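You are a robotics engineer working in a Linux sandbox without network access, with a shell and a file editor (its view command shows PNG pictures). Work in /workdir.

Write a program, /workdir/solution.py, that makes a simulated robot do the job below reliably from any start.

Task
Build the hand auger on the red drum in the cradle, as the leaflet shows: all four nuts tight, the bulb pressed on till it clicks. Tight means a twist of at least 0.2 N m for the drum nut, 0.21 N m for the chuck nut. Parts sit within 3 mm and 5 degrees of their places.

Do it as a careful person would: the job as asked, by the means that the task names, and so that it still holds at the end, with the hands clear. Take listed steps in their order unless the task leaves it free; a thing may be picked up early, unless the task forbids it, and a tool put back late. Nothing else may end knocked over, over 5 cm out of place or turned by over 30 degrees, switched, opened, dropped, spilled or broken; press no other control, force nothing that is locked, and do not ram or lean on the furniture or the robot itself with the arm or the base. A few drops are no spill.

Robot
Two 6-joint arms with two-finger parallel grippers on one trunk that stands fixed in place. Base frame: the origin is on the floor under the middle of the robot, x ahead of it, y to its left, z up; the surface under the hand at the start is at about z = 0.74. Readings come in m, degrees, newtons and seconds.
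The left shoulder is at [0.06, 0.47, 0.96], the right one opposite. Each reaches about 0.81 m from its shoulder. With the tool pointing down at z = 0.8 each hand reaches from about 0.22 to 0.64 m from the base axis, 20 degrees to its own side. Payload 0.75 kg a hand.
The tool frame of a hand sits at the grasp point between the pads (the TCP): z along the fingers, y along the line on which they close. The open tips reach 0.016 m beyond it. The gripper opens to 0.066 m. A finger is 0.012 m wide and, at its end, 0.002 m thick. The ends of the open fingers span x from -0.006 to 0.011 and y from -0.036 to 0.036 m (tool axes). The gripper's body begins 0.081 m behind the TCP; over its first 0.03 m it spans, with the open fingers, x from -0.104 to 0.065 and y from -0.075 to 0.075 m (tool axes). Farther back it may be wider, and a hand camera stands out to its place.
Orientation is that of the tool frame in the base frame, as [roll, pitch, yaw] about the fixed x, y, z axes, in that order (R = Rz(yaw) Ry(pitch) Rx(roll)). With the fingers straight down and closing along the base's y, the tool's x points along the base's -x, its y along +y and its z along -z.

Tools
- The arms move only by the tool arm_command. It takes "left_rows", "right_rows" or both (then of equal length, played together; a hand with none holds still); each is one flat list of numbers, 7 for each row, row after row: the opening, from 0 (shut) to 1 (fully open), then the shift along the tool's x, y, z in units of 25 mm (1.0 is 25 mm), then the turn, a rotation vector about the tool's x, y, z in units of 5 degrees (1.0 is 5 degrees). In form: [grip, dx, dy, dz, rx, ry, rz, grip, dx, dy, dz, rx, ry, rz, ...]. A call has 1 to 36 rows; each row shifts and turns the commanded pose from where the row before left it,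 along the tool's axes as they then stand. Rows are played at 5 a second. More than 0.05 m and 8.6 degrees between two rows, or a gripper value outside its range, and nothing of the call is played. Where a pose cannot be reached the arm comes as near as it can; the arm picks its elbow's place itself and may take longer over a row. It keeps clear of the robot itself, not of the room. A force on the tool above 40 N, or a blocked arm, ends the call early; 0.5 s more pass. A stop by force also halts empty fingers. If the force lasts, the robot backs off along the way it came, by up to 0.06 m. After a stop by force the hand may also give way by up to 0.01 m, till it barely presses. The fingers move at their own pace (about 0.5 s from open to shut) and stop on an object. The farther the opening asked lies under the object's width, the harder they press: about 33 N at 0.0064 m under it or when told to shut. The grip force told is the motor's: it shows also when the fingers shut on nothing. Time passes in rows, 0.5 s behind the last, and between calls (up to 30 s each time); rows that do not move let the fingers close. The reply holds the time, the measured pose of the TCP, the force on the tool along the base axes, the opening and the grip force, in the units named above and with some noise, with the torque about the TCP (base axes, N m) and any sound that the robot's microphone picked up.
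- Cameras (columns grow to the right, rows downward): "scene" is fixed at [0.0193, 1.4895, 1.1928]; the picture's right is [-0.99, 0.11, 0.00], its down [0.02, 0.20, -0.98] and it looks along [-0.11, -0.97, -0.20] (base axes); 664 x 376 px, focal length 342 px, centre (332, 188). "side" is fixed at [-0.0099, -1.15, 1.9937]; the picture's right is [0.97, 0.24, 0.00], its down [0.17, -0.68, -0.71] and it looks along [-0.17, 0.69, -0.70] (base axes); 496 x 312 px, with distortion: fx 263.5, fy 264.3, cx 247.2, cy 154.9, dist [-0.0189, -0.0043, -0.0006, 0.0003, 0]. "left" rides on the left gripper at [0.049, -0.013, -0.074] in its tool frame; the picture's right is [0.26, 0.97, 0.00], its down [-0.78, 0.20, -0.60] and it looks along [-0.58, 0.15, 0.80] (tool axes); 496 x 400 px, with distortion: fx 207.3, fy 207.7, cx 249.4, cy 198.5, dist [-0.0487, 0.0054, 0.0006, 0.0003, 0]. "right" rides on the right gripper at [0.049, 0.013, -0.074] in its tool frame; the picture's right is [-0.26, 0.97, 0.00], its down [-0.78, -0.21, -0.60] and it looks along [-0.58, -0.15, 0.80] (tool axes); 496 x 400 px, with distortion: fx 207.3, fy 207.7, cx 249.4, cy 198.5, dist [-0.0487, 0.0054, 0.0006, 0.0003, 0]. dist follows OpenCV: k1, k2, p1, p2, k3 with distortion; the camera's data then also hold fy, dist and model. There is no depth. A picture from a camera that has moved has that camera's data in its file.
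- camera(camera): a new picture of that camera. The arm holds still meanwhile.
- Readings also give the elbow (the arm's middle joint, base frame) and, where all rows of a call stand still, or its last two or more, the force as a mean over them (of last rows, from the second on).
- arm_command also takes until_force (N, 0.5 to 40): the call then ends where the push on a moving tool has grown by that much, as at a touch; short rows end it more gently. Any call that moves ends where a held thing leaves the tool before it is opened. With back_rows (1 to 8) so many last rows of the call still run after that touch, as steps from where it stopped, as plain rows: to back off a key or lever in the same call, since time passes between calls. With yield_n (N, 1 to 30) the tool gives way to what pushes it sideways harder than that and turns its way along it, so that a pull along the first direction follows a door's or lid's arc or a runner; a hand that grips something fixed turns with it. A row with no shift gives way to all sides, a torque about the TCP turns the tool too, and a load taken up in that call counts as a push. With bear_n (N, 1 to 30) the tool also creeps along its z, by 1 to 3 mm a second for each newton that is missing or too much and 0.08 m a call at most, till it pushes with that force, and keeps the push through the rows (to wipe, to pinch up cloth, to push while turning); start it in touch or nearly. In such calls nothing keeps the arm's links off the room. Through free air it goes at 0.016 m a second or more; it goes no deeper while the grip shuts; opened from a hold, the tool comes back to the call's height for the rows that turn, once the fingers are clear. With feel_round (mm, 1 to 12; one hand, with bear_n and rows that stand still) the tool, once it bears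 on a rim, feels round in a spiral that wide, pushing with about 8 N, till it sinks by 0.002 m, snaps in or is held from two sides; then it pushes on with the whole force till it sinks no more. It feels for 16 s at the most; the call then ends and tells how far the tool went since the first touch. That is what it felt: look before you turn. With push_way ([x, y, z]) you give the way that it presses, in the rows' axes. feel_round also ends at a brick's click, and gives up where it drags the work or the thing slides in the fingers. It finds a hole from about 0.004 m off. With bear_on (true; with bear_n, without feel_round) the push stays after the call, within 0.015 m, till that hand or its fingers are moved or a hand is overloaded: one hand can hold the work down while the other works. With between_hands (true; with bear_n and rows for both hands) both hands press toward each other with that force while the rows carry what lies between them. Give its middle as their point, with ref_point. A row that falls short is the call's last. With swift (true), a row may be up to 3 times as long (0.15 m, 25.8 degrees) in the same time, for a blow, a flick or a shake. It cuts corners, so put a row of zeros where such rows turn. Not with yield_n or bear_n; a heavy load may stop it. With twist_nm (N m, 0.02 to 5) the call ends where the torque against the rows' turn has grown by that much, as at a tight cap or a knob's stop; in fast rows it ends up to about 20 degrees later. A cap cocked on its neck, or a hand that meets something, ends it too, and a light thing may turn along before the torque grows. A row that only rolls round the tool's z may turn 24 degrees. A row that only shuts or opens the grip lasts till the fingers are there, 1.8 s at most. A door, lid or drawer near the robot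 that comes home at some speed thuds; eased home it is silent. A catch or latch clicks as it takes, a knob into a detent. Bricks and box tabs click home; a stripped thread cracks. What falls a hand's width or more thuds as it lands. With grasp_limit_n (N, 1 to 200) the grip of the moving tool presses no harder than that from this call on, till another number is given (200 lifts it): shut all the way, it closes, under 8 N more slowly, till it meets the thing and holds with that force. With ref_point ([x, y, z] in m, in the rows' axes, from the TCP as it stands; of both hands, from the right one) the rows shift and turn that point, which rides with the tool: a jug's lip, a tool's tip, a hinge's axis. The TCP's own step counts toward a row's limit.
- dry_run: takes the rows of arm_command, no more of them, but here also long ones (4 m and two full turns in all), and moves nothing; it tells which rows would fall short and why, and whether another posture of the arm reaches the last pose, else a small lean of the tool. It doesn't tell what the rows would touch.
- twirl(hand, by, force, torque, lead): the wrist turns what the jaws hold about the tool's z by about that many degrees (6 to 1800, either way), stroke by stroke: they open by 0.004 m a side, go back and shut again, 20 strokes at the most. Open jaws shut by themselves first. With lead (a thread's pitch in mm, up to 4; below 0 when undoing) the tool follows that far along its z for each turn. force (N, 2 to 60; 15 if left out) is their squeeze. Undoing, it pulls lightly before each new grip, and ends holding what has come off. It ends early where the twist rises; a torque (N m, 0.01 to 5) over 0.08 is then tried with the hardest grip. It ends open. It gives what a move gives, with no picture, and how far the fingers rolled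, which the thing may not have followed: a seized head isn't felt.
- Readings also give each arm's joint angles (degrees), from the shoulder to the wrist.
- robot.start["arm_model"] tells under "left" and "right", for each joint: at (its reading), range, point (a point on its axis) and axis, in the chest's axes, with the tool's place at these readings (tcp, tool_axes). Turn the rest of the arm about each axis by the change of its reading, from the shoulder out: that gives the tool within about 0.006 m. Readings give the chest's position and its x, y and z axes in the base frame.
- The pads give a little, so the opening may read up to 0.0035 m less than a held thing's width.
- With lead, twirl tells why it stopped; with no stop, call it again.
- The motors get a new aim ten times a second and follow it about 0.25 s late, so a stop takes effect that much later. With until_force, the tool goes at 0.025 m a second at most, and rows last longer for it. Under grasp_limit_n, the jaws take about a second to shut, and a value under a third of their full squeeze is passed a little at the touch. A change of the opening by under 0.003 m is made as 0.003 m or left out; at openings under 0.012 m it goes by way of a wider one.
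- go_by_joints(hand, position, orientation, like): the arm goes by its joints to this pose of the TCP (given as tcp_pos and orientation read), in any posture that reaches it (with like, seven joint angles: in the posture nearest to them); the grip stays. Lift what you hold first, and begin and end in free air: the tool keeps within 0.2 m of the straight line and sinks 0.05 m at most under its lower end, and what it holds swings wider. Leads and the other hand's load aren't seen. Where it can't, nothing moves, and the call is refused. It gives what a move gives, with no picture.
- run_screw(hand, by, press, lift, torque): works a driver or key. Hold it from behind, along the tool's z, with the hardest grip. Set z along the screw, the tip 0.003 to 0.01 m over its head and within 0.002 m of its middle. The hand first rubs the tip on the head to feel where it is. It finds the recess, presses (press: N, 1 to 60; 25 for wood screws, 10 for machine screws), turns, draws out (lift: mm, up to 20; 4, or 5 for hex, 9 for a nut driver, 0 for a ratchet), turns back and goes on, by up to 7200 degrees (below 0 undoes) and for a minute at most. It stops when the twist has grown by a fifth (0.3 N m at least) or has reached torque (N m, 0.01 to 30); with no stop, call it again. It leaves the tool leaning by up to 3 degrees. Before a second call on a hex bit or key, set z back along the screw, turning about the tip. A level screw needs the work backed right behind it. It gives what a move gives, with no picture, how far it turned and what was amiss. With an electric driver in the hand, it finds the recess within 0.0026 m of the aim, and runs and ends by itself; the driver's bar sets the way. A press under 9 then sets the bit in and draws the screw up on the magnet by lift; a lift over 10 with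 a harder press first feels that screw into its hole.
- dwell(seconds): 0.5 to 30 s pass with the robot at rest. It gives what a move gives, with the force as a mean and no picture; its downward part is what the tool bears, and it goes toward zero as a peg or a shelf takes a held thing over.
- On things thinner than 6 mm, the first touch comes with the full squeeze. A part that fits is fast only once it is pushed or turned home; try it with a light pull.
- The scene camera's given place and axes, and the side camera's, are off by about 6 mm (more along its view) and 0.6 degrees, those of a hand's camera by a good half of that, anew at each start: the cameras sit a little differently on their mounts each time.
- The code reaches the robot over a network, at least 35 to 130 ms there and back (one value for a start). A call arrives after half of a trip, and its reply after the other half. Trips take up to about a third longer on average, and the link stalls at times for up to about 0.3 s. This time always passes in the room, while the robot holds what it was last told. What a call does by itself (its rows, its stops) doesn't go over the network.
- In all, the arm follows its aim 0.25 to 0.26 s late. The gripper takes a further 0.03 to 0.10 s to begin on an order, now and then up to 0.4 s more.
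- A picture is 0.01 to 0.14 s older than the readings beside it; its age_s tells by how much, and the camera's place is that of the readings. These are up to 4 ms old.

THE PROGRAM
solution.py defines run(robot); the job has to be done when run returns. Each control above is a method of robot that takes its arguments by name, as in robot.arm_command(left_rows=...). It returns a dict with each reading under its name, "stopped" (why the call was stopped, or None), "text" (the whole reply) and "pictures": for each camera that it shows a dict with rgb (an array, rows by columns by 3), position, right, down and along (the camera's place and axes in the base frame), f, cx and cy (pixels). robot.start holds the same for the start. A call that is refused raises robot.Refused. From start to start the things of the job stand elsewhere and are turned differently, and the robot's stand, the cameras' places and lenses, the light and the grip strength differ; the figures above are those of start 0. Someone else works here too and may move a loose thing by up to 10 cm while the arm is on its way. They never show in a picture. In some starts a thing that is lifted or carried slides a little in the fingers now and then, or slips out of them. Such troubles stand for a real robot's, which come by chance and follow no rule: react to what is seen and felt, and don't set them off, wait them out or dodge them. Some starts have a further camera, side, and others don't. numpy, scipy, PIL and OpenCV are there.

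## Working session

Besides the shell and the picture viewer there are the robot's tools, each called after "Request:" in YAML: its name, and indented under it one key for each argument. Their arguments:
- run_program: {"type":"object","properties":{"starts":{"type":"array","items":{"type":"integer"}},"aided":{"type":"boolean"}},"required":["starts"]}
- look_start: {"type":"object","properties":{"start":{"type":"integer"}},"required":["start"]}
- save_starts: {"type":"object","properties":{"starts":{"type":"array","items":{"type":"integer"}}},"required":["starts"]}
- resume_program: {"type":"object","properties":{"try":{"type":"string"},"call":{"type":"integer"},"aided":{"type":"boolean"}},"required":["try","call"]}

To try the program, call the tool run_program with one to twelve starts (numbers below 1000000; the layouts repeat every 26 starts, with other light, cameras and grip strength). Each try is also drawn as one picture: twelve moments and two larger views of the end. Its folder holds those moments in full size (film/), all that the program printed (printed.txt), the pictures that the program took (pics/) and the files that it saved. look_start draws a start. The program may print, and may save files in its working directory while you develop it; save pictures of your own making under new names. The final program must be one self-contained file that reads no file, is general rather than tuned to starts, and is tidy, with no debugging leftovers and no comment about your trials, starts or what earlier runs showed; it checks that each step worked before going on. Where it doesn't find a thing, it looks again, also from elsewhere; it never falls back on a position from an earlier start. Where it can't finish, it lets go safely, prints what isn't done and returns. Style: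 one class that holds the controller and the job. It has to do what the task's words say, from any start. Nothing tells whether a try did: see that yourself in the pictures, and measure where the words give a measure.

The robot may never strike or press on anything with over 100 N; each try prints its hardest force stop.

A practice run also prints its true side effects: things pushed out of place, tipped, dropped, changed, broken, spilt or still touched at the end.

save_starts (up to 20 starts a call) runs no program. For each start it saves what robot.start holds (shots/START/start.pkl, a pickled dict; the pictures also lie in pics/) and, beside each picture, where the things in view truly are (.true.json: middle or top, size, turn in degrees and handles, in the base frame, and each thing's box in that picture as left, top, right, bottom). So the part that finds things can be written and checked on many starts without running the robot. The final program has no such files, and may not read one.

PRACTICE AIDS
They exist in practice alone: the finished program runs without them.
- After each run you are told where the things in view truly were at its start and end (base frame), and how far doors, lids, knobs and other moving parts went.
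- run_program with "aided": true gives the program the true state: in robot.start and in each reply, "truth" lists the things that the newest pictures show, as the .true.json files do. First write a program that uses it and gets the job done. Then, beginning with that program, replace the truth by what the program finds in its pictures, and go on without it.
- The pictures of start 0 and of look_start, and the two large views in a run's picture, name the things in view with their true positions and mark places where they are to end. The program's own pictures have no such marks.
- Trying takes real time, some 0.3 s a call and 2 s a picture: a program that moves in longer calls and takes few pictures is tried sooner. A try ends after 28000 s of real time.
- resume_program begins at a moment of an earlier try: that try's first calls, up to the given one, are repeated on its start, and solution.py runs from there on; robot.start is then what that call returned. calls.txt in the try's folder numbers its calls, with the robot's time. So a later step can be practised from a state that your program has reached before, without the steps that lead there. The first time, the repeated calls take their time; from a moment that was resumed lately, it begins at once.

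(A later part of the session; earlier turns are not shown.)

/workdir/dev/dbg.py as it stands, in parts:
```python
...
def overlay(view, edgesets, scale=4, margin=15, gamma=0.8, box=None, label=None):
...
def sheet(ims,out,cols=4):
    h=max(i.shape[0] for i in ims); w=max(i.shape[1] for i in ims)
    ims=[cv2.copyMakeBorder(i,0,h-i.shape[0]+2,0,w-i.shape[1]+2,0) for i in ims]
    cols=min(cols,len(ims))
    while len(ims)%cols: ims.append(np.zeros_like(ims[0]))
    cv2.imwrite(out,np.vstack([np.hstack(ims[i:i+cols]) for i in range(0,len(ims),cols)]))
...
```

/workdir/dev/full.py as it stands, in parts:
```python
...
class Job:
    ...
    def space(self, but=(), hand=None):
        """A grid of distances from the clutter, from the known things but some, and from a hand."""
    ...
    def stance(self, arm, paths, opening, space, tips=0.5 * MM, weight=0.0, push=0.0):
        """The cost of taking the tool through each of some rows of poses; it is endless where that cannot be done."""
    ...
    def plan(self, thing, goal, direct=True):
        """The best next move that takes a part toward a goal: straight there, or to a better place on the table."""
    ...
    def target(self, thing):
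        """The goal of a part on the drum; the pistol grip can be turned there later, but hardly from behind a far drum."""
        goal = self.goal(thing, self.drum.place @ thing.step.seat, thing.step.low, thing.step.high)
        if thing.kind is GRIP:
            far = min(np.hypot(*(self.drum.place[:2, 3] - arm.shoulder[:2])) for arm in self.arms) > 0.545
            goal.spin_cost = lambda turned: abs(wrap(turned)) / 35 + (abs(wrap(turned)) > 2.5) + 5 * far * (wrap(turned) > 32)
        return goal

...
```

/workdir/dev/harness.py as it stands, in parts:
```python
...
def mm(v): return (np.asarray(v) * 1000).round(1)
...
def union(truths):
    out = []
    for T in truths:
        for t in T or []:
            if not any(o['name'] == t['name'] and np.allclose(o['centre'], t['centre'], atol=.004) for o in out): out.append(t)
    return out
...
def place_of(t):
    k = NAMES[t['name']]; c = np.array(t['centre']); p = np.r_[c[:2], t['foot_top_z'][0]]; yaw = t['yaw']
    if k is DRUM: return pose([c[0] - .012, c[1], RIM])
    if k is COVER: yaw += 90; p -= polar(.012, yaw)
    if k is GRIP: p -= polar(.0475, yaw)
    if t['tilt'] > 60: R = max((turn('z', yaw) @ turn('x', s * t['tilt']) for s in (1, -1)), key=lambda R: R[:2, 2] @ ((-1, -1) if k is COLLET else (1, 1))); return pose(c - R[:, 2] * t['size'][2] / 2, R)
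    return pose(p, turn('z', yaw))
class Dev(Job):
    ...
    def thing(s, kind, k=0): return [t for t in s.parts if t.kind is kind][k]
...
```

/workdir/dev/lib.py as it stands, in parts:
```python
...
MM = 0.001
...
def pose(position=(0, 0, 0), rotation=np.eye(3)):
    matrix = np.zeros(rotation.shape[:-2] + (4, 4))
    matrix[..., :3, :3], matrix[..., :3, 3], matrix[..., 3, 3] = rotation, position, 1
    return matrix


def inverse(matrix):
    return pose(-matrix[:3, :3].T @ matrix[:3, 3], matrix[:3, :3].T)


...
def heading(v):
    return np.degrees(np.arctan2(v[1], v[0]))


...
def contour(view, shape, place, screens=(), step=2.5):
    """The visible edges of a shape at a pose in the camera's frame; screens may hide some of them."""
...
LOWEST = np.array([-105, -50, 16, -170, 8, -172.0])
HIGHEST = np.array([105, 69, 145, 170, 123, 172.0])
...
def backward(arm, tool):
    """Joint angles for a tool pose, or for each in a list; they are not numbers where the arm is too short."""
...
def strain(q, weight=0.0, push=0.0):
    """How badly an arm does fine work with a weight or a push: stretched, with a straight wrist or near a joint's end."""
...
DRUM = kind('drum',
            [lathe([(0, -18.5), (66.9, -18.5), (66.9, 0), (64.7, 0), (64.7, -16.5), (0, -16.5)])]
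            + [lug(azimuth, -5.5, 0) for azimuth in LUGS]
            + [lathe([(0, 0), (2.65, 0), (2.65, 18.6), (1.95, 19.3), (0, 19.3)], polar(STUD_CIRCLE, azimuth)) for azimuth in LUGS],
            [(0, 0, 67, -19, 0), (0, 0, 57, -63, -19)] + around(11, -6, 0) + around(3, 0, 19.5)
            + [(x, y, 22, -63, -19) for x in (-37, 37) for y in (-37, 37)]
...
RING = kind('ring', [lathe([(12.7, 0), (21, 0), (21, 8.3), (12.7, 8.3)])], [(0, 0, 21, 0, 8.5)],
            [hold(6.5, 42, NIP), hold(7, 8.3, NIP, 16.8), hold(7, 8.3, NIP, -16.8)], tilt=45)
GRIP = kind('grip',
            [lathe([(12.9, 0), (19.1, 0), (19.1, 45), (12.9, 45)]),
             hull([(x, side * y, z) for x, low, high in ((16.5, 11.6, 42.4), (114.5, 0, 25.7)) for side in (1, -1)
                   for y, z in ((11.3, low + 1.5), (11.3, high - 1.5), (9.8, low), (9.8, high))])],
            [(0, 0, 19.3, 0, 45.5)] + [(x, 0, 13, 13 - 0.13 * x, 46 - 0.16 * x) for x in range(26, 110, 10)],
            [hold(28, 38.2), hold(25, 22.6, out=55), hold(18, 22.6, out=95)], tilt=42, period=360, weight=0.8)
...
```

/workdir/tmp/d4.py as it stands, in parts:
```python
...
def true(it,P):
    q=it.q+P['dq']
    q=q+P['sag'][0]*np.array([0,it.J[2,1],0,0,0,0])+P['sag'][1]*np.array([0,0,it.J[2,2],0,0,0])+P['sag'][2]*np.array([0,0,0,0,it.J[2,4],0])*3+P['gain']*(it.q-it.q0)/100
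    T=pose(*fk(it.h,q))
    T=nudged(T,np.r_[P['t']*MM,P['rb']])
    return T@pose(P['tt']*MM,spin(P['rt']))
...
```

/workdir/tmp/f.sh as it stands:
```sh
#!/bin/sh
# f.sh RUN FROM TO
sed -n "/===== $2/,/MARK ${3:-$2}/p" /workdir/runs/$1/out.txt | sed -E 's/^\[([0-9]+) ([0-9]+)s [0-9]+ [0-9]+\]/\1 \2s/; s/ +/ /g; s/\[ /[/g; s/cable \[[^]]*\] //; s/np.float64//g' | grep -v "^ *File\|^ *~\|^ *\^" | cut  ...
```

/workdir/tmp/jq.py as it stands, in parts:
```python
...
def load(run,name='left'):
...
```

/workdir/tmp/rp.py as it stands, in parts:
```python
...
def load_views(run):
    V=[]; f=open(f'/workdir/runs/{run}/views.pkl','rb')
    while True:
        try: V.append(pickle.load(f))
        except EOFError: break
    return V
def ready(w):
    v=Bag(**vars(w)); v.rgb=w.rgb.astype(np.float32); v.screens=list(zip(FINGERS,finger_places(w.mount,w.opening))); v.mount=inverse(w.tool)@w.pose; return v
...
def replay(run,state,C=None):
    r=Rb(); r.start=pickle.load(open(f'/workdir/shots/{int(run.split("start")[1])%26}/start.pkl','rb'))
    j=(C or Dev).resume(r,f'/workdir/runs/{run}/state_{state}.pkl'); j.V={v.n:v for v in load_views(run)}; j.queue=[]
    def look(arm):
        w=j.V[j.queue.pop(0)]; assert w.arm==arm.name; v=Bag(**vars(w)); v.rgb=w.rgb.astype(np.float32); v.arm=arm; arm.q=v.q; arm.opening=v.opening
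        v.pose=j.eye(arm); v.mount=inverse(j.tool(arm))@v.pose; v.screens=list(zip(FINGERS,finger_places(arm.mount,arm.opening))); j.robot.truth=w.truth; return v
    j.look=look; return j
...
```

```bash
cd /workdir; sh tmp/f.sh 054_start106 12 12 190 | head -60; echo; sh tmp/f.sh 054_start108 00 00 260 | head; sh tmp/f.sh 054_start108 11 11 200 | head -30
```

```text
607 1485s ===== 12slide_on grip
612 1499s find grip moved [-5. -2. 3.] 0.68 e[-6. -2. 3.]
612 1499s plan grip [566. -91. 743.] right cost 5.31 hold 0 tilt 30 az 17 ('via', array([340., 100., 740.]), array([0., 0., 1.]))
614 1513s confirm True [4.1 2.5 -2.4] [0.71] e[-2. 0. 1.]
616 1515s confirm True [0.2 -0. -0.2] [0.74 0.64] e[-2. 0. 1.]
620 1520s grasp 1.9 0.73 open 0.038 32.4 lean [0.5 0.7] e[-1. 2. 1.] yaw -139 -140.0
620 1520s TROUBLE the grip sits badly in the fingers ['slide_on', 'present', 'fetch', 'set_down', 'bring', 'bring']
620 1520s recover [None, 'grip']
622 1522s grasp 0.3 0.76 open 0.038 33.4 lean [0.1 0.5] e[-1. 3. 2.] yaw -138 -138.0
622 1522s bring az 19 q [41. 49. 66. -19. 37. 32.] turned 0
627 1531s lower [0.6 0. 0.9] -> [-1.4 -0.7 -6.5] foot z -62.9 F [-11.6, -9.5, 9.6]
635 1549s find grip moved [-3. -2. 2.] 0.69 e[-5. -0. 3.]
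635 1549s plan grip [568. -90. 743.] right cost 5.3 hold 0 tilt 30 az 18 ('via', array([340., 100., 740.]), array([0., 0., 1.]))
637 1565s confirm True [3.1 1.4 -1.5] [0.76] e[-2. 1. 1.]
639 1567s confirm True [1.2 0.5 -0.6] [0.81 0.61] e[-1. 1. 1.]
643 1572s grasp 1.6 0.74 open 0.038 32.9 lean [0.1 0.6] e[-1. 2. 2.] yaw -138 -138.0
643 1572s TROUBLE the grip sits badly in the fingers ['slide_on', 'present', 'fetch', 'set_down', 'bring', 'bring']
643 1572s recover [None, 'grip']
645 1574s grasp 0.2 0.75 open 0.038 32.6 lean [0. 0.4] e[-0. 2. 3.] yaw -137 -136.0
645 1574s bring az 20 q [41. 49. 66. -19. 36. 31.] turned 0
650 1584s lower [0. -0.3 0.9] -> [-1.9 -1. -7.1] foot z -62.6 F [-10.2, -9.0, 10.3]
658 1602s find grip moved [-2. -4. 3.] 0.68 e[-6. -2. 4.]
658 1602s plan grip [569. -92. 744.] right cost 5.3 hold 0 tilt 30 az 18 ('via', array([340., 100., 740.]), array([0., 0., 1.]))
660 1613s confirm True [4.1 2.6 -2.5] [0.75] e[-2. 1. 1.]
662 1615s confirm True [0.2 -0.2 -0.1] [0.77 0.65] e[-2. 1. 1.]
669 1624s grasp 2.2 0.75 open 0.038 33.0 lean [0.2 1.4] e[-0. 2. 1.] yaw -139 -138.0
669 1624s TROUBLE the grip sits badly in the fingers ['slide_on', 'present', 'fetch', 'set_down', 'bring', 'bring']
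Stopped: the grip sits badly in the fingers. Not done: put the pistol grip on; point the pistol grip as in the leaflet; put the collet on; put the chuck nut on; tighten the chuck nut; press 
669 1624s recover [None, 'grip']
671 1625s grasp 0.1 0.75 open 0.038 32.9 lean [-0.1 0.6] e[-0. 2. 4.] yaw -137 -136.0
671 1625s bring az 21 q [40. 49. 65. -18. 37. 29.] turned 0
675 1634s lower [0.3 -0.2 0.2] -> [-2.1 0.4 -6.6] foot z -62.7 F [-8.1, -6.2, 9.0]
679 1642s end MB 515

0 0s ===== 00prepare
44 59s drum e[6. -1. 0.] (array([531.5, 98.9, 803.1]), (0.35)) 2
62 97s locate 12 coil 0.67 e[5. -6. 1.] | cover 0.92 e[6. -7. 1.] | nut 0.83 e[5. -4. -1.] | nut 0.76 e[2. -4. -0.] | nut 0.67 e[1. -4. 3.] tilt15 | ring 0.34 NONE | grip 0.69 e[0. -6. 1.] | collet 0.74 e[6. -4. -0.] | chuck 0.61 e[4. -4. -2.] | bulb 0.86 e[2.
93 198s locate 12 coil 0.67 e[5. -4. -1.] | cover 0.92 e[5. -5. 0.] | nut 0.88 e[5. -4. -1.] | nut 0.83 e[4. -4. 1.] | nut 0.69 e[3. -3. 5.] tilt15 | ring 0.40 NONE | grip 0.71 e[2. -5. 2.] | collet 0.79 e[5. -3. -1.] | chuck 0.68 e[4. -3. 0.] | bulb 0.86 e[3.
119 260s locate 24 coil 0.69 e[4. -5. 1.] | cover 0.91 e[5. -6. 0.] | nut 0.93 e[5. -4. -2.] | nut 0.86 e[4. -4. 1.] | nut 0.79 e[2. -3. 6.] tilt15 | ring 0.38 NONE | grip 0.74 e[1. -5. 1.] | collet 0.77 e[5. -3. -0.] | chuck 0.73 e[5. -3. -0.] | bulb 0.83 e[3
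145 322s locate 36 coil 0.67 e[4. -5. 1.] | cover 0.92 e[5. -6. 0.] | nut 0.93 e[5. -4. -1.] | nut 0.90 e[4. -4. 2.] | nut 0.79 e[2. -3. 6.] tilt15 | ring 0.38 NONE | grip 0.66 e[2. -5. 2.] | collet 0.79 e[5. -4. -1.] | chuck 0.74 e[5. -3. -1.] | bulb 0.84 e[2
145 322s MARK 00
631 1536s ===== 11slide_on ring
657 1571s locate 12 ring 0.39 NONE | grip 0.71 e[2. -5. 2.] | collet 0.79 e[5. -3. -2.] | chuck 0.64 e[4. -2. 0.] | bulb 0.85 e[3. -4. 2.]
683 1619s locate 24 ring 0.42 e[150. -258. 2.] | grip 0.73 e[1. -5. 1.] | collet 0.75 e[5. -3. -1.] | chuck 0.72 e[4. -3. -0.] | bulb 0.84 e[3. -5. 1.]
709 1677s locate 36 ring 0.38 NONE | grip 0.69 e[5. -5. -2.] | collet 0.75 e[6. -4. -1.] | chuck 0.73 e[4. -3. -1.] | bulb 0.83 e[3. -5. 1.]
709 1677s TROUBLE the ring is not to be seen ['slide_on', 'present', 'fetch', 'find', 'find']
709 1677s recover [None, None]
737 1742s locate 12 ring 0.34 NONE | grip 0.72 e[2. -4. 2.] | collet 0.79 e[5. -3. -1.] | chuck 0.67 e[5. -2. 0.] | bulb 0.86 e[3. -4. 2.]
763 1788s locate 24 ring 0.32 NONE | grip 0.74 e[2. -5. 1.] | collet 0.78 e[5. -3. 1.] | chuck 0.74 e[5. -3. -1.] | bulb 0.88 e[2. -4. 2.]
789 1843s locate 36 ring 0.29 NONE | grip 0.69 e[4. -5. -2.] | collet 0.80 e[5. -3. 0.] | chuck 0.77 e[5. -3. -1.] | bulb 0.87 e[2. -4. 2.]
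789 1843s TROUBLE the ring is not to be seen ['slide_on', 'present', 'fetch', 'find', 'find']
789 1843s recover [None, None]
817 1902s locate 12 ring 0.41 e[150. -259. 2.] | grip 0.73 e[1. -5. 1.] | collet 0.80 e[5. -3. -2.] | chuck 0.65 e[4. -2. 1.] | bulb 0.82 e[5. -5. 2.]
843 1948s locate 24 ring 0.41 e[116. 126. 3.] | grip 0.74 e[1. -5. 1.] | collet 0.77 e[5. -4. -0.] | chuck 0.72 e[5. -2. -1.] | bulb 0.88 e[2. -4. 2.]
869 2008s locate 36 ring 0.39 NONE | grip 0.68 e[4. -5. -1.] | collet 0.76 e[5. -4. -0.] | chuck 0.73 e[5. -3. -1.] | bulb 0.87 e[2. -4. 2.]
869 2008s TROUBLE the ring is not to be seen ['slide_on', 'present', 'fetch', 'find', 'find']
Stopped: the ring is not to be seen. Not done: put the thrust ring on; put the pistol grip on; point the pistol grip as in the leaflet; put the collet on; put the chuck nut on; tighten the chuck nut; 
869 2008s recover [None, None]
872 2044s end MB 543
```

```bash
cd /workdir; for s in 109 119; do echo "#### $s"; sh tmp/f.sh 054_start$s 12 18 220 | grep -v "wrench\|lower\|confirm\|grasp\|bring" | cut -c1-210; done
```

```text
#### 109
606 1434s ===== 12slide_on grip
610 1446s find grip moved [-2. -0. 2.] 0.73 e[-1. -5. 2.]
610 1446s plan grip [582. 125. 742.] left cost 2.12 hold 0 tilt 45 az -91 direct
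631 1493s find grip moved [2. 1. -0.] 0.67 e[-2. -5. 1.]
631 1493s plan grip [583. 125. 741.] left cost 2.02 hold 0 tilt 40 az -91 direct
645 1530s inspect [1.6 0.8 0.9] [0.2 0.3 -1. ] part [-0.1 0. 0. ] [-0. -0. 0.1] [0.91 0.5 0.65]
662 1560s inspect [0.2 0.2 1.1] [-0.1 0.2 -1.3] [0.71 0.43 0.85] seat 63.8 -111.05 ([0.409, 0.105, 0.889], -111.0, 2)
662 1560s MARK 12
662 1560s ===== 13swing_handle grip
664 1562s inspect [-0.3 0.3 1.3] [-0.1 0.3 -1.2] [0.73 0.47 0.83] seat 63.8 -111.07 ([0.409, 0.105, 0.889], -111.0, 2)
664 1562s MARK 13
664 1562s ===== 14slide_on collet
668 1570s find collet moved [-1. -5. 2.] 0.89 e[-4. -1. 2.]
668 1570s plan collet [279. -5. 742.] left cost 1.5 hold 0 tilt 20 az 75 direct
684 1603s inspect [1.9 -1.3 1.3] [-0.1 0.3 -0.6] part [-0. 0. 0.] [-0. 0. 0.] wit [2.7 2.5 1.7] [0.71 0.75 0.93 0.9 0.44 0.27]
700 1629s inspect [-0.3 -0.2 1.7] [-0.1 0.5 -1. ] [0.74 0.77 0.8 ] seat 125.7 ([0.425, 0.149, 0.937], -100.0, 0)
700 1629s MARK 14
700 1629s ===== 15slide_on chuck
705 1642s find chuck moved [-4. 0. 2.] 0.52 e[-7. -3. 2.]
705 1642s plan chuck [492. -172. 742.] right cost 1.11 hold 0 tilt 50 az 135 direct
721 1671s inspect [0.2 -0.4 0.4] [-0.1 0.3 -1.2] part [-0. 0. 0.] [-0. -0. 0.] wit [0.7 -0.4 -1.1] [0.74 0.22 0.78 0.73 0. 0.92]
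737 1700s inspect [0. 0.2 2.1] [-0.1 0.5 -0.7] [0.75 0.68 0.83] seat 115.8 ([0.426, 0.149, 0.938], 93.0, 0)
737 1700s MARK 15
737 1700s ===== 16screw_chuck chuck
737 1700s plan pinch 0.18 left 0 [108. -72.] lean 0
741 1712s inspect [0.9 0.7 1.3] [-0.1 0.1 1. ] [0.74 0.28 0.93] seat 116.7 ([0.426, 0.149, 0.938], 93.0, 0)
895 2001s inspect [-0.4 -0. 1.4] [-0.3 0.1 -1.8] [0.66 0.67 0.87] seat 111.0 ([0.426, 0.149, 0.932], 40.0, 0)
895 2001s MARK 16
895 2001s ===== 17press_bulb bulb
899 2009s find bulb moved [-1. -0. 4.] 0.68 e[-3. -2. 3.]
899 2009s plan bulb [381. 20. 752.] left cost 0.82 hold 0 tilt 45 az 35 direct
915 2050s inspect [1.1 -1. 3. ] [-0.3 0.2 -1.5] part [-0. 0.1 0.3] [0. -0. -0.] wit [1.9 3.4 3.7] [0.86 0.62 0.62 0.88 0.5 0.91]
921 2061s bear False [0.9 -0.6 4.1]
927 2073s inspect [0.1 -0.4 1.5] [-0.1 0.3 -1.9] [0.69 0.75 0.71] seat 166.3 ([0.425, 0.15, 0.995], 100.0, 0)
931 2082s inspect [0.6 -1.7 1.6] [-0.4 -0.1 -1.9] wit [1. 1.7 1.2] [0.67 0. 0.78 0.76 1. 0.74] seat 168.1 ([0.425, 0.15, 0.995], 100.0, 0)
 [937] heard: snap
938 2093s bear True [-0.5 -1.1 -0.4]
939 2094s MARK 17
939 2094s ===== 18swing_handle grip
942 2103s inspect [-0. 0. 0.9] [-0.2 0.2 -1.8] [0.7 0.5 0.56] seat 63.3 -111.69 ([0.405, 0.106, 0.889], -116.0, 2)
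942 2103s MARK 18
#### 119
633 1474s ===== 12slide_on grip
638 1487s find grip moved [-1. 2. 1.] 0.78 e[-0. 2. 3.]
638 1487s plan grip [469. -40. 743.] right cost 2.33 hold 0 tilt 45 az 82 direct
653 1518s inspect [0.5 0.2 1.6] [-0.4 0.1 -1.2] part [1. -0. -1.4] [0.5 0.2 0.9] wit [0.8 1. -0.7] [0.86 0.81 0.67 0.84 0.6 0.94]
663 1527s inspect [0.5 -0.1 1.4] [-0.4 0.1 -1.3] part [0.6 -0.1 -0.6] [0.1 -0.3 0. ] wit [0.9 0.6 -0.6] [0.87 0.02 0.71 0.84 0. 0.93]
676 1550s inspect [-0.1 -0.6 1.2] [0.2 0. -1.6] [0.83 0.78 0.76] seat 63.3 -109.97 ([0.458, 0.055, 0.889], -112.0, 2)
676 1550s MARK 12
676 1550s ===== 13swing_handle grip
678 1552s inspect [-0.1 -0.6 1.2] [0.2 0.1 -1.7] [0.82 0.64 0.82] seat 63.4 -110.18 ([0.458, 0.055, 0.889], -112.0, 2)
678 1552s MARK 13
678 1552s ===== 14slide_on collet
683 1564s find collet moved [-1. 0. 0.] 0.89 e[-0. 1. 3.]
683 1564s plan collet [562. -207. 743.] right cost 1.59 hold 0 tilt 50 az 110 direct
699 1590s inspect [1.1 0.6 1.2] [0. -0. -1.4] part [0.1 0. -0.2] [-0. 0. 0.] wit [2. 0.8 -1.1] [0.82 0.56 0.74 0.81 0.86 0.62]
715 1618s inspect [-0.8 -0.6 2.2] [0.3 -0. -1.6] [0.85 0.74 0.91] seat 125.8 ([0.474, 0.098, 0.937], 14.0, 0)
715 1618s MARK 14
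715 1618s ===== 15slide_on chuck
719 1628s find chuck moved [-0. 1. 0.] 0.56 e[1. -0. 1.]
719 1628s plan chuck [367. 164. 741.] left cost 0.51 hold 0 tilt 35 az 40 direct
738 1660s inspect [1. -1.5 1.7] [0.3 0.1 -1.6] part [-0. 0. 0.] [0. 0.1 -0. ] wit [1.2 -1.2 0.8] [0.78 0. 0.79 0.82 0.59 0.78]
755 1688s inspect [-0.1 -0.1 1.7] [0.1 0. -1.7] [0.83 0.41 0.88] seat 116.5 ([0.476, 0.099, 0.938], 24.0, 0)
755 1688s MARK 15
755 1688s ===== 16screw_chuck chuck
755 1688s plan pinch 1.1 left 0 [108. -72.] lean 0
758 1698s inspect [0.7 0.2 1.1] [-0.1 -0.2 -1.2] [0.87 0.18 0.93] seat 116.2 ([0.476, 0.099, 0.938], 24.0, 0)
914 1974s inspect [-0.5 -0.3 1.7] [0.1 -0. -1.8] [0.75 0.59 0.87] seat 110.6 ([0.475, 0.099, 0.932], -33.0, 0)
914 1974s MARK 16
914 1974s ===== 17press_bulb bulb
918 1981s find bulb moved [-0. -1. -1.] 0.78 e[1. -0. 0.]
918 1981s plan bulb [280. 38. 740.] left cost 0.32 hold 0 tilt 35 az 75 direct
937 2016s inspect [1.1 -1.4 1.2] [0. 0.2 -1.5] part [0.2 -0. -0.4] [0.3 -0.1 -0.2] wit [1.4 -0.8 -0.4] [0.58 0.03 0.78 0.81 0.58 0.75]
944 2028s bear False [0.6 0.1 1.9]
950 2038s inspect [-0.3 -0.3 2.1] [0.3 -0.1 -1.7] [0.66 1. 0.78] seat 167.1 ([0.474, 0.099, 0.995], 123.0, 0)
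954 2047s inspect [1.3 -1.5 0.7] [0.1 -0.2 -1.6] wit [1.5 -0.6 -1.4] [0.64 0. 0.67 0.81 0.83 0.78] seat 167.0 ([0.474, 0.099, 0.995], 123.0, 0)
 [959] heard: snap
960 2057s bear True [-0.1 -0.4 -1.2]
961 2058s MARK 17
961 2058s ===== 18swing_handle grip
964 2066s inspect [0.1 -0.8 0.9] [0. 0.1 -1.9] [0.73 0.43 0.87] seat 63.0 -112.34 ([0.455, 0.056, 0.889], -116.0, 2)
964 2066s MARK 18
```

```bash
cd /workdir; ls shots/5 shots/5/pics; python3 -c "
import json,glob
f=sorted(glob.glob('shots/5/**/*.true.json',recursive=True))
for x in f[:1]:
    d=json.load(open(x)); print(x, type(d)); 
    for t in (d if isinstance(d,list) else d.get('things',d)): print(t)
" | cut -c1-420; ls runs/054_start109; cat runs/054_start109/printed.txt | tail -5
```

```text
shots/5:
pics
start.pkl

shots/5/pics:
000_left.json
000_left.png
000_left.true.json
000_right.json
000_right.png
000_right.true.json
000_scene.json
000_scene.png
000_scene.true.json
000_side.json
000_side.png
000_side.true.json
shots/5/pics/000_left.true.json <class 'dict'>
{'name': 'cable coil', 'centre': [0.529, 0.358, 0.838], 'size': [0.127, 0.127, 0.196], 'yaw': 170.0, 'tilt': 0, 'foot_top_z': [0.74, 0.936], 'box': [272, 155, 322, 241]}
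{'name': 'drum cover', 'centre': [0.33, 0.414, 0.804], 'size': [0.164, 0.161, 0.128], 'yaw': 60.0, 'tilt': 0, 'foot_top_z': [0.74, 0.868], 'box': [312, 67, 403, 149]}
{'name': 'thrust ring', 'centre': [0.499, 0.017, 0.744], 'size': [0.042, 0.042, 0.009], 'yaw': -148.0, 'tilt': 0, 'foot_top_z': [0.74, 0.749], 'box': [146, 128, 160, 133]}
{'name': 'pistol grip', 'centre': [0.571, 0.177, 0.763], 'size': [0.134, 0.039, 0.046], 'yaw': 104.0, 'tilt': 0, 'foot_top_z': [0.74, 0.786], 'box': [193, 170, 250, 195]}
{'name': 'cable collet', 'centre': [0.297, 0.001, 0.747], 'size': [0.016, 0.016, 0.014], 'yaw': 1.0, 'tilt': 0, 'foot_top_z': [0.74, 0.754], 'box': [132, 13, 146, 27]}
{'name': 'drum nut', 'centre': [0.278, 0.218, 0.747], 'size': [0.025, 0.025, 0.015], 'yaw': 85.0, 'tilt': 0, 'foot_top_z': [0.74, 0.755], 'box': [269, 34, 285, 54]}
{'name': 'drum nut', 'centre': [0.312, 0.096, 0.747], 'size': [0.025, 0.025, 0.015], 'yaw': -128.0, 'tilt': 0, 'foot_top_z': [0.74, 0.755], 'box': [190, 37, 207, 56]}
{'name': 'drum nut', 'centre': [0.286, -0.14, 0.747], 'size': [0.025, 0.025, 0.015], 'yaw': 150.0, 'tilt': 0, 'foot_top_z': [0.74, 0.755], 'box': [32, -7, 48, -1]}
{'name': 'chuck nut', 'centre': [0.499, -0.168, 0.758], 'size': [0.032, 0.032, 0.036], 'yaw': 169.0, 'tilt': 0, 'foot_top_z': [0.74, 0.776], 'box': [46, 113, 74, 134]}
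{'name': 'auger bulb', 'centre': [0.384, 0.022, 0.772], 'size': [0.024, 0.024, 0.047], 'yaw': 163.0, 'tilt': 0, 'foot_top_z': [0.749, 0.796], 'box': [140, 78, 159, 95]}
{'name': 'auger parts board', 'centre': [0.388, -0.06, 0.749], 'size': [0.17, 0.116, 0.019], 'yaw': -94.0, 'tilt': 0, 'foot_top_z': [0.74, 0.759], 'box': [41, 14, 160, 121]}
{'name': 'auger drum', 'centre': [0.437, 0.15, 0.787], 'size': [0.164, 0.161, 0.07], 'yaw': -90.0, 'tilt': 0, 'foot_top_z': [0.752, 0.822], 'box': [172, 88, 268, 175]}
{'name': 'short sleeve', 'centre': [0.367, -0.269, 0.762], 'size': [0.013, 0.013, 0.027], 'yaw': -90.0, 'tilt': 0, 'foot_top_z': [0.749, 0.776]}
{'name': 'thick washer', 'centre': [0.307, -0.269, 0.758], 'size': [0.018, 0.018, 0.002], 'yaw': -90.0, 'tilt': 0, 'foot_top_z': [0.757, 0.759]}
{'name': 'short sleeve', 'centre': [0.367, -0.323, 0.762], 'size': [0.013, 0.013, 0.027], 'yaw': -90.0, 'tilt': 0, 'foot_top_z': [0.749, 0.776]}
{'name': 'thick washer', 'centre': [0.307, -0.323, 0.758], 'size': [0.018, 0.018, 0.002], 'yaw': -90.0, 'tilt': 0, 'foot_top_z': [0.757, 0.759]}
calls.txt
film
film.png
log.pkl
out.txt
pics
printed.txt
solution.py
state_00.pkl
state_01.pkl
state_02.pkl
state_03.pkl
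state_04.pkl
state_05.pkl
state_06.pkl
state_07.pkl
state_08.pkl
state_09.pkl
state_10.pkl
state_11.pkl
state_12.pkl
state_13.pkl
state_14.pkl
state_15.pkl
state_16.pkl
state_17.pkl
state_18.pkl
views.pkl
steps done 19
```

```bash
cd /workdir; cat > tmp/yw.py <<'E'
import pickle,sys,numpy as np
for run in sys.argv[1:]:
    L=pickle.load(open(f'/workdir/runs/{run}/log.pkl','rb')); last=None; print(run)
    for e in L:
        T=e['r'].get('truth')
        if e['name']=='camera' and T:
            d={t['name']:t for t in T}
            s=tuple((d[n]['yaw'] if n in d else None) for n in ('auger drum','drum cover','pistol grip'))
            if None not in s[1:] and d['pistol grip']['centre'][2]>0.85 and s!=last:
                print(' ',e['n'],e['tag'],s,d['pistol grip']['centre'],d['drum cover']['centre'],d.get('auger drum',{}).get('centre')); last=s
E
python3 tmp/yw.py 054_start109 054_start119 054_start104 054_start110 054_start116
```

```text
054_start109
  642 12slide_on (-91.0, -92.0, -111.0) [0.407, 0.105, 1.019] [0.438, 0.149, 0.866] [0.437, 0.149, 0.787]
  644 12slide_on (-91.0, -92.0, -110.0) [0.407, 0.104, 0.953] [0.438, 0.149, 0.866] [0.437, 0.149, 0.787]
  662 12slide_on (-91.0, -91.0, -111.0) [0.409, 0.105, 0.889] [0.438, 0.149, 0.866] [0.437, 0.149, 0.787]
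  703 15slide_on (None, -91.0, -111.0) [0.409, 0.105, 0.889] [0.438, 0.149, 0.866] None
  716 15slide_on (-91.0, -91.0, -111.0) [0.409, 0.105, 0.889] [0.438, 0.149, 0.866] [0.437, 0.149, 0.787]
  737 15slide_on (-91.0, -91.0, -110.0) [0.409, 0.105, 0.889] [0.438, 0.149, 0.866] [0.438, 0.15, 0.787]
  895 16screw_chuck (-92.0, -92.0, -116.0) [0.405, 0.106, 0.889] [0.438, 0.149, 0.866] [0.438, 0.149, 0.787]
054_start119
  648 12slide_on (-92.0, 28.0, -110.0) [0.457, 0.051, 1.017] [0.469, 0.11, 0.866] [0.487, 0.099, 0.787]
  661 12slide_on (-92.0, 28.0, -112.0) [0.458, 0.055, 0.957] [0.469, 0.11, 0.866] [0.487, 0.099, 0.787]
  681 14slide_on (None, 28.0, -112.0) [0.458, 0.055, 0.889] [0.469, 0.11, 0.866] None
  694 14slide_on (-92.0, 28.0, -112.0) [0.458, 0.055, 0.889] [0.469, 0.11, 0.866] [0.487, 0.099, 0.787]
  914 16screw_chuck (-92.0, 28.0, -116.0) [0.455, 0.056, 0.889] [0.47, 0.11, 0.866] [0.487, 0.099, 0.787]
054_start104
  690 12slide_on (-92.0, 148.0, -107.0) [0.51, 0.056, 1.02] [0.518, 0.088, 0.866] [0.537, 0.099, 0.787]
  693 12slide_on (-92.0, 148.0, -110.0) [0.509, 0.058, 0.959] [0.518, 0.088, 0.866] [0.537, 0.099, 0.787]
  713 12slide_on (-92.0, 148.0, -111.0) [0.507, 0.055, 0.889] [0.518, 0.088, 0.866] [0.537, 0.099, 0.787]
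  755 15slide_on (None, 148.0, -111.0) [0.507, 0.055, 0.889] [0.518, 0.088, 0.866] None
  769 15slide_on (-92.0, 148.0, -111.0) [0.507, 0.055, 0.889] [0.518, 0.088, 0.866] [0.537, 0.099, 0.787]
  968 16screw_chuck (-92.0, 148.0, -112.0) [0.506, 0.055, 0.889] [0.518, 0.088, 0.866] [0.537, 0.099, 0.787]
  971 17press_bulb (None, 148.0, -112.0) [0.506, 0.055, 0.889] [0.518, 0.088, 0.866] None
  984 17press_bulb (-92.0, 148.0, -112.0) [0.506, 0.055, 0.889] [0.518, 0.088, 0.866] [0.537, 0.099, 0.787]
054_start110
  553 12slide_on (-92.0, 148.0, -108.0) [0.457, 0.158, 1.016] [0.469, 0.189, 0.866] [0.487, 0.199, 0.787]
  574 12slide_on (-92.0, 148.0, -110.0) [0.459, 0.155, 0.889] [0.469, 0.189, 0.866] [0.487, 0.199, 0.787]
  617 15slide_on (None, 148.0, -110.0) [0.459, 0.155, 0.889] [0.469, 0.189, 0.866] None
  630 15slide_on (-92.0, 148.0, -110.0) [0.459, 0.155, 0.889] [0.469, 0.189, 0.866] [0.487, 0.199, 0.787]
054_start116
  671 12slide_on (-92.0, 148.0, -113.0) [0.457, 0.059, 1.019] [0.469, 0.089, 0.866] [0.487, 0.099, 0.787]
  674 12slide_on (-92.0, 148.0, -112.0) [0.457, 0.056, 0.956] [0.469, 0.089, 0.866] [0.487, 0.099, 0.787]
  693 12slide_on (-92.0, 148.0, -113.0) [0.457, 0.056, 0.889] [0.469, 0.089, 0.866] [0.487, 0.099, 0.787]
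  700 14slide_on (None, 148.0, -113.0) [0.457, 0.056, 0.889] [0.469, 0.089, 0.866] None
  702 14slide_on (-92.0, 148.0, -113.0) [0.457, 0.056, 0.889] [0.469, 0.089, 0.866] [0.487, 0.099, 0.787]
  744 14slide_on (-92.0, 149.0, -113.0) [0.457, 0.056, 0.889] [0.469, 0.089, 0.866] [0.487, 0.099, 0.787]
  747 15slide_on (None, 149.0, -113.0) [0.457, 0.056, 0.889] [0.469, 0.089, 0.866] None
  749 15slide_on (-92.0, 149.0, -113.0) [0.457, 0.056, 0.889] [0.469, 0.089, 0.866] [0.487, 0.099, 0.787]
  780 15slide_on (-92.0, 148.0, -113.0) [0.457, 0.056, 0.889] [0.469, 0.089, 0.866] [0.488, 0.099, 0.787]
  957 16screw_chuck (-91.0, 149.0, -112.0) [0.458, 0.056, 0.889] [0.469, 0.089, 0.866] [0.488, 0.099, 0.787]
```

```bash
cd /workdir; cat dev/kin.py | sed -n 1,85p; grep -n "^def fit" -A42 dev/geo.py | head -70
```

```text
# ---------------------------------------------------------------- the arms

UPPER_ARM, FOREARM, HAND = np.array([0.0595, 0.0, 0.3]), 0.3, 0.1997
LOWEST = np.array([-105, -50, 16, -170, 8, -172.0])
HIGHEST = np.array([105, 69, 145, 170, 123, 172.0])
STIFFNESS = np.array([1.9, 1.9, 3.3, 0.7, 1.1, 0.4])
FRICTION = np.array([0.28, 2.2, 1.6, 0.1, 0.24, 0.05])
LIMB_WEIGHTS, SHOULDER_TORQUE = (19.6, 10.5, 2.9), 10.2
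IDLE_TORQUE = np.array([0, -0.6, -0.1, 0, 0, 0])
SAG = np.array([0, 2.3, 0.7, 1.0, -1.0, 0])
ONSET = np.array([0.05, 0.03, 0.2, 0.3, 0.3, 0.3])
DOWN = np.diag([-1.0, 1.0, -1.0])
OPENING = 0.066


def chain(arm, q):
    """The elbow, the wrist, the six joint axes and the tool's pose at some joint angles."""
    waist = turn('z', q[0])
    elbow = arm.shoulder + waist @ turn('y', q[1]) @ UPPER_ARM
    forearm = waist @ turn('y', q[1] + q[2]) @ turn('z', q[3])
    wrist = elbow + FOREARM * forearm[:, 2]
    tool = forearm @ turn('y', q[4]) @ turn('z', q[5])
    axes = np.array([UP, waist[:, 1], waist[:, 1], forearm[:, 2], forearm[:, 1], tool[:, 2]])
    return elbow, wrist, axes, pose(wrist + HAND * tool[:, 2], tool)


def forward(arm, q):
    return chain(arm, q)[3]


def jacobian(arm, q, point=(0, 0, 0)):
    """Shift (m) of a point of the tool and turn (degrees) of the tool for a degree of each joint."""
    elbow, wrist, axes, tool = chain(arm, q)
    levers = carry(tool, point) - np.array([arm.shoulder, arm.shoulder, elbow, wrist, wrist, wrist])
    return np.vstack([np.radians(np.cross(axes, levers)).T, axes.T])


def backward(arm, tool):
    """Joint angles for a tool pose, or for each in a list; they are not numbers where the arm is too short."""
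    x, y, z = (tool[..., :3, 3] - HAND * tool[..., :3, 2] - arm.shoulder).T
    upper, kink = np.linalg.norm(UPPER_ARM), np.arctan2(UPPER_ARM[0], UPPER_ARM[2])
    cosine = (x * x + y * y + z * z - upper ** 2 - FOREARM ** 2) / (2 * upper * FOREARM)
    bend, waist = np.arccos(np.where(abs(cosine) < 1, cosine, np.nan)), np.arctan2(y, x)
    lean = np.arctan2(np.hypot(x, y), z) - np.arctan2(FOREARM * np.sin(bend), upper + FOREARM * cosine)
    c, s, axes = np.cos(waist), np.sin(waist), tool[..., :3, :3].T
    out, aside = c * axes[:, 0] + s * axes[:, 1], c * axes[:, 1] - s * axes[:, 0]
    c, s = np.cos(lean + bend), np.sin(lean + bend)
    under, along = c * out - s * axes[:, 2], s * out + c * axes[:, 2]
    return np.degrees([waist, lean - kink, bend + kink, np.arctan2(aside[2], under[2]), np.arccos(np.clip(along[2], -1, 1)),
                       np.arctan2(along[1], -along[0])]).T


def shoulder_torque(q, weight):
    """What the shoulder bears (N m) with a weight in the fingers."""
    lean, dip, roll, bend = np.radians([q[..., 1], q[..., 1] + q[..., 2], q[..., 3], q[..., 4]])
    levers = (UPPER_ARM[2] * np.sin(lean) + UPPER_ARM[0] * np.cos(lean), FOREARM * np.sin(dip),
              HAND * (np.cos(dip) * np.sin(bend) * np.cos(roll) + np.sin(dip) * np.cos(bend)))
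    return sum((limb + weight) * lever for limb, lever in zip(LIMB_WEIGHTS, levers))


def strain(q, weight=0.0, push=0.0):
    """How badly an arm does fine work with a weight or a push: stretched, with a straight wrist or near a joint's end."""
    cost = np.maximum(45 - q[..., 2], 0) / 15 + np.maximum(27 - q[..., 2], 0) / 4 + (weight + push) * np.maximum(60 - q[..., 2], 0) / 40
    cost = cost + np.maximum(30 - q[..., 4], 0) / 10 + abs(q[..., 3]) / 120
    cost = cost + np.maximum(abs(q) - HIGHEST + 12, 0)[..., 3:].sum(-1) / 6
    overload = np.maximum(shoulder_torque(q, weight) - SHOULDER_TORQUE, 0) * (weight > 0)
    return np.where(((LOWEST < q) & (q < HIGHEST)).all(-1) & (overload < 1.8), cost + 4 * overload, np.inf)


def attitude(azimuth, tilt, roll=0.0):
    """A tool that points down, leant by tilt so that its fingers point toward the azimuth, then rolled."""
    return turn('z', azimuth) @ turn('y', -tilt) @ DOWN @ turn('z', roll)


def between(a, b, share):
    change = spin_of(b[:3, :3] @ a[:3, :3].T)
    return nudged(a, share * np.r_[b[:3, 3] - a[:3, 3], change])


def apart(a, b):
    """Distance (m) and angle (degrees) between two poses."""
    cosine = (np.trace(a[:3, :3].T @ b[:3, :3]) - 1) / 2
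    return np.linalg.norm(a[:3, 3] - b[:3, 3]), np.degrees(np.arccos(np.clip(cosine, -1, 1)))
269:def fit(layout, spread, reaches=(5, 3, 2, 1.5, 1.5), start=None):
270-    """Fits parameters so that modelled edges meet those in the pictures.
271-
272-    layout(x) lists (view, shape, pose in the camera's frame, screens); spread is each parameter's prior deviation from zero.
273-    """
274-    spread = np.array(spread, float)
275-    x = np.zeros(len(spread)) if start is None else np.array(start, float)
276-    result = Bag(x=x, score=0.0, scores=[0.0] * len(layout(x)), covariance=np.diag(spread ** 2))
277-    for reach in reaches:
278-        items = layout(x)
279-        varied = [layout(x + 0.01 * spread * e) for e in np.eye(len(x))]
280-        slopes, offsets, weights, scores = [], [], [], []
281-        for k, (view, shape, place, screens) in enumerate(items):
282-            edges = contour(view, shape, place, screens)
283-            if len(edges.local) < 3:
284-                scores.append(0.0)
285-                continue
286-            offset, trust = match_edges(view, edges, reach)
287-            moved = np.array([project(view, carry(other[k][2], edges.local)) for other in varied])
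288-            slopes.append(((moved - edges.pixels) * edges.normals).sum(2).T / 0.01)
289-            offsets.append(offset)
290-            weights.append(trust * np.where(edges.outer, 1.0, 0.4))
291-            scores.append(np.average(trust * (abs(offset) < 1), weights=np.where(edges.outer, 1.0, 0.2)))
292-        if not slopes:
293-            return result
294-        slope, offset, weight = np.vstack(slopes), np.concatenate(offsets), np.concatenate(weights)
295-        step = np.zeros(len(x))
296-        for scale in np.array([1, 0.6, 0.4, 0.3, 0.3]) * reach:
297-            w = weight / (1 + ((offset - slope @ step) / scale) ** 2) ** 2
298-            normal = slope.T @ (slope * w[:, None]) + np.eye(len(x))
299-            step = np.linalg.solve(normal, slope.T @ (w * offset) - x / spread)
300-        x = x + step * spread
301-        result = Bag(x=x, score=float(np.mean(scores)), scores=scores, covariance=np.linalg.inv(normal) * np.outer(spread, spread))
302-    return result
303-
304-
305-def best_shift(view, edges, reach):
306-    """The shift in the picture, within reach, that lays the edge points best on edges."""
307-    smooth = cv2.GaussianBlur(view.rgb, (0, 0), 1.0)
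308-    dx, dy = (cv2.copyMakeBorder(cv2.Sobel(smooth, -1, k, 1 - k, scale=1 / 8), *[reach + 1] * 4, cv2.BORDER_CONSTANT) for k in (1, 0))
309-    total = np.zeros((2 * reach + 1,) * 2)
310-    for (u, v), (nx, ny), outer in zip(edges.pixels.round().astype(int) + 1, edges.normals, edges.outer):
311-        window = slice(v, v + 2 * reach + 1), slice(u, u + 2 * reach + 1)
```

```bash
cd /workdir; cat > tmp/q1.py <<'E'
from rp import *
j=replay('054_start106','11')
g=j.thing(GRIP); w=j.V[620]; print(w.held[0])
g.place=[p for n,p in j.V[616].things if n=='grip'][0]
goal=j.target(g); m=j.plan(g,goal); print(m.target.place.round(3), heading(m.target.place[:3,0]))
arm=m.arm; sp=j.space([g])
for grasp in (inverse(m.grasp), w.held[1], j.V[622].held[1]):
    paths=np.array(m.target.places)@inverse(grasp)
    q=backward(arm,pose(-arm.offsets[6:9])@paths)-arm.offsets[:6]
    print(q.round(1), strain(q,.8), j.stance(arm,paths[None],0.042,sp,-2*MM,.8))
print(LOWEST,HIGHEST)
E
cd tmp; python3 q1.py
```

```text
grip
[607 0s 1 1] plan grip [571. -89. 741.] right cost 5.3 hold 0 tilt 30 az 17 ('via', array([340., 100., 740.]), array([0., 0., 1.]))
[[ 0.866  0.5    0.     0.34 ]
 [-0.5    0.866  0.     0.1  ]
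 [ 0.     0.     1.     0.74 ]
 [ 0.     0.     0.     1.   ]] -29.999999999999996
[[ 56.   68.1  35.5  27.3  67.  -78.3]
 [ 56.   64.4  35.1  26.6  70.5 -76.1]] [1.351 1.382] [1.528]
[[ 56.1  68.2  35.3  27.1  67.1 -78.3]
 [ 56.1  64.5  34.9  26.4  70.6 -76.2]] [1.364 1.392] [1.56]
[[ 55.7  70.5  30.6  27.4  70.7 -79.1]
 [ 55.7  66.9  30.2  26.8  74.2 -77. ]] [ inf 1.81] [inf]
[-105.  -50.   16. -170.    8. -172.] [105.  69. 145. 170. 123. 172.]
```

```bash
cd /workdir; cat dev/dbg.py; cat > tmp/q2.py <<'E'
from rp import *
V=load_views('054_start108'); out=[]
T=union([v.truth for v in V[:80]]); t=[x for x in T if x['name']=='thrust ring'][0]; print(t)
P=place_of(t); P[:3,3]+=[.005,-.003,0]
for w in V:
    if not w.tag.startswith('00') or w.n<14: continue
    v=ready(w); d=[p for n,p in w.things if n=='drum']
    if not d: continue
    e=contour(v,RING.shape,inverse(v.pose)@P,v.screens+[(DRUM.shape,inverse(v.pose)@d[0])]); f=contour(v,RING.shape,inverse(v.pose)@P,[])
    if len(e.local)>0.25*len(f.local) and len(f.local)>5:
        print(w.n,w.arm,mm(v.pose[:3,3]),len(e.local),len(f.local)); out.append(overlay(v,[e],240,45,label=str(w.n)))
cv2.imwrite('v.png',sheet(out[:24],6))
E
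cd tmp; python3 q2.py
```

```text
import cv2,numpy as np,pickle,sys
sys.path.insert(0,'/workdir/dev')
np.set_printoptions(precision=3, suppress=True, linewidth=170)
def overlay(view, edgesets, scale=4, margin=15, gamma=0.8, box=None, label=None):
    pts=np.vstack([e.pixels for e in edgesets]) if edgesets else np.array([[0,0],[495,399.]])
    H,W=view.rgb.shape[:2]
    if len(pts)==0: pts=np.array([[0,0],[W-1,H-1.]])
    x0,y0=np.maximum(pts.min(0)-margin,0).astype(int); x1,y1=np.minimum(pts.max(0)+margin,[W,H]).astype(int)
    if box: x0,y0,x1,y1=box
    im=(255*(view.rgb[y0:y1,x0:x1,::-1]/255)**gamma).astype(np.uint8)
    if scale>20: scale=scale/max(im.shape[:2])
    im=cv2.resize(im,None,fx=scale,fy=scale,interpolation=cv2.INTER_CUBIC)
    for e in edgesets:
        for p,o in zip(e.pixels,e.outer):
            q=((p-[x0,y0]+0.5)*scale-0.5)
            cv2.circle(im,tuple((q*16).round().astype(int)),16 if scale>2.5 else 8,(0,255,0) if o else (255,255,0),-1,cv2.LINE_AA,4)
    if W==496 and H==400: im=cv2.rotate(im,cv2.ROTATE_180)
    if label: cv2.putText(im,label,(3,12),0,0.45,(0,255,255),1)
    return im
def sheet(ims,out,cols=4):
    h=max(i.shape[0] for i in ims); w=max(i.shape[1] for i in ims)
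    ims=[cv2.copyMakeBorder(i,0,h-i.shape[0]+2,0,w-i.shape[1]+2,0) for i in ims]
    cols=min(cols,len(ims))
    while len(ims)%cols: ims.append(np.zeros_like(ims[0]))
    cv2.imwrite(out,np.vstack([np.hstack(ims[i:i+cols]) for i in range(0,len(ims),cols)]))
def plot(series,w=380,h=280,title='',lines=True):
    im=np.full((h,w,3),255,np.uint8); P=np.vstack([np.c_[x,y] for x,y in series]); lo,hi=P.min(0),P.max(0); hi=np.maximum(hi,lo+1e-9)
    for k,(x,y) in enumerate(series):
        c=[(200,0,0),(0,0,220),(0,150,0),(0,140,200),(160,0,160),(0,0,0)][k%6]
        p=np.c_[10+(np.array(x)-lo[0])/(hi[0]-lo[0])*(w-20),h-10-(np.array(y)-lo[1])/(hi[1]-lo[1])*(h-40)].astype(np.int32)
        if lines: cv2.polylines(im,[p],False,c,1,cv2.LINE_AA)
        for q in p: cv2.circle(im,tuple(map(int,q)),2,c,-1)
    cv2.putText(im,title+' x[%.2f,%.2f] y[%.2f,%.2f]'%(lo[0],hi[0],lo[1],hi[1]),(4,14),0,0.42,(0,0,0),1)
    return im
{'name': 'thrust ring', 'centre': [0.604, 0.096, 0.744], 'size': [0.042, 0.042, 0.009], 'yaw': -152.0, 'tilt': 0, 'foot_top_z': [0.74, 0.749]}
58 right [ 433.8 -100.6 1021.3] 26 64
74 left [473.9 320.7 915.6] 54 79
76 left [472.  239.  956.2] 22 86
85 right [497.9 -80.4 970.7] 47 80
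87 right [ 520.5 -105.8  894. ] 84 93
93 right [ 491.7 -114.5  997.1] 44 71
96 left [ 439.9  405.9 1054.7] 31 53
111 right [ 417.9 -175.8 1058.8] 29 54
122 left [ 438.8  279.4 1054.8] 17 62Traceback (most recent call last):
  File "/workdir/tmp/q2.py", line 12, in <module>
    cv2.imwrite('v.png',sheet(out[:24],6))
                        ~~~~~^^^^^^^^^^^^
  File "/workdir/dev/dbg.py", line 25, in sheet
    cv2.imwrite(out,np.vstack([np.hstack(ims[i:i+cols]) for i in range(0,len(ims),cols)]))
    ~~~~~~~~~~~^^^^^^^^^^^^^^^^^^^^^^^^^^^^^^^^^^^^^^^^^^^^^^^^^^^^^^^^^^^^^^^^^^^^^^^^^^^
cv2.error: OpenCV(4.12.0) :-1: error: (-5:Bad argument) in function 'imwrite'
> Overload resolution failed:
>  - Expected 'filename' to be a str or path-like object
>  - Expected 'filename' to be a str or path-like object
```

```bash
cd /workdir/tmp; sed -i "s/cv2.imwrite('v.png',sheet(out\[:24\],6))/sheet(out[:24],'v.png',5)/" q2.py; python3 q2.py >/dev/null
```

```text
(no output)
```

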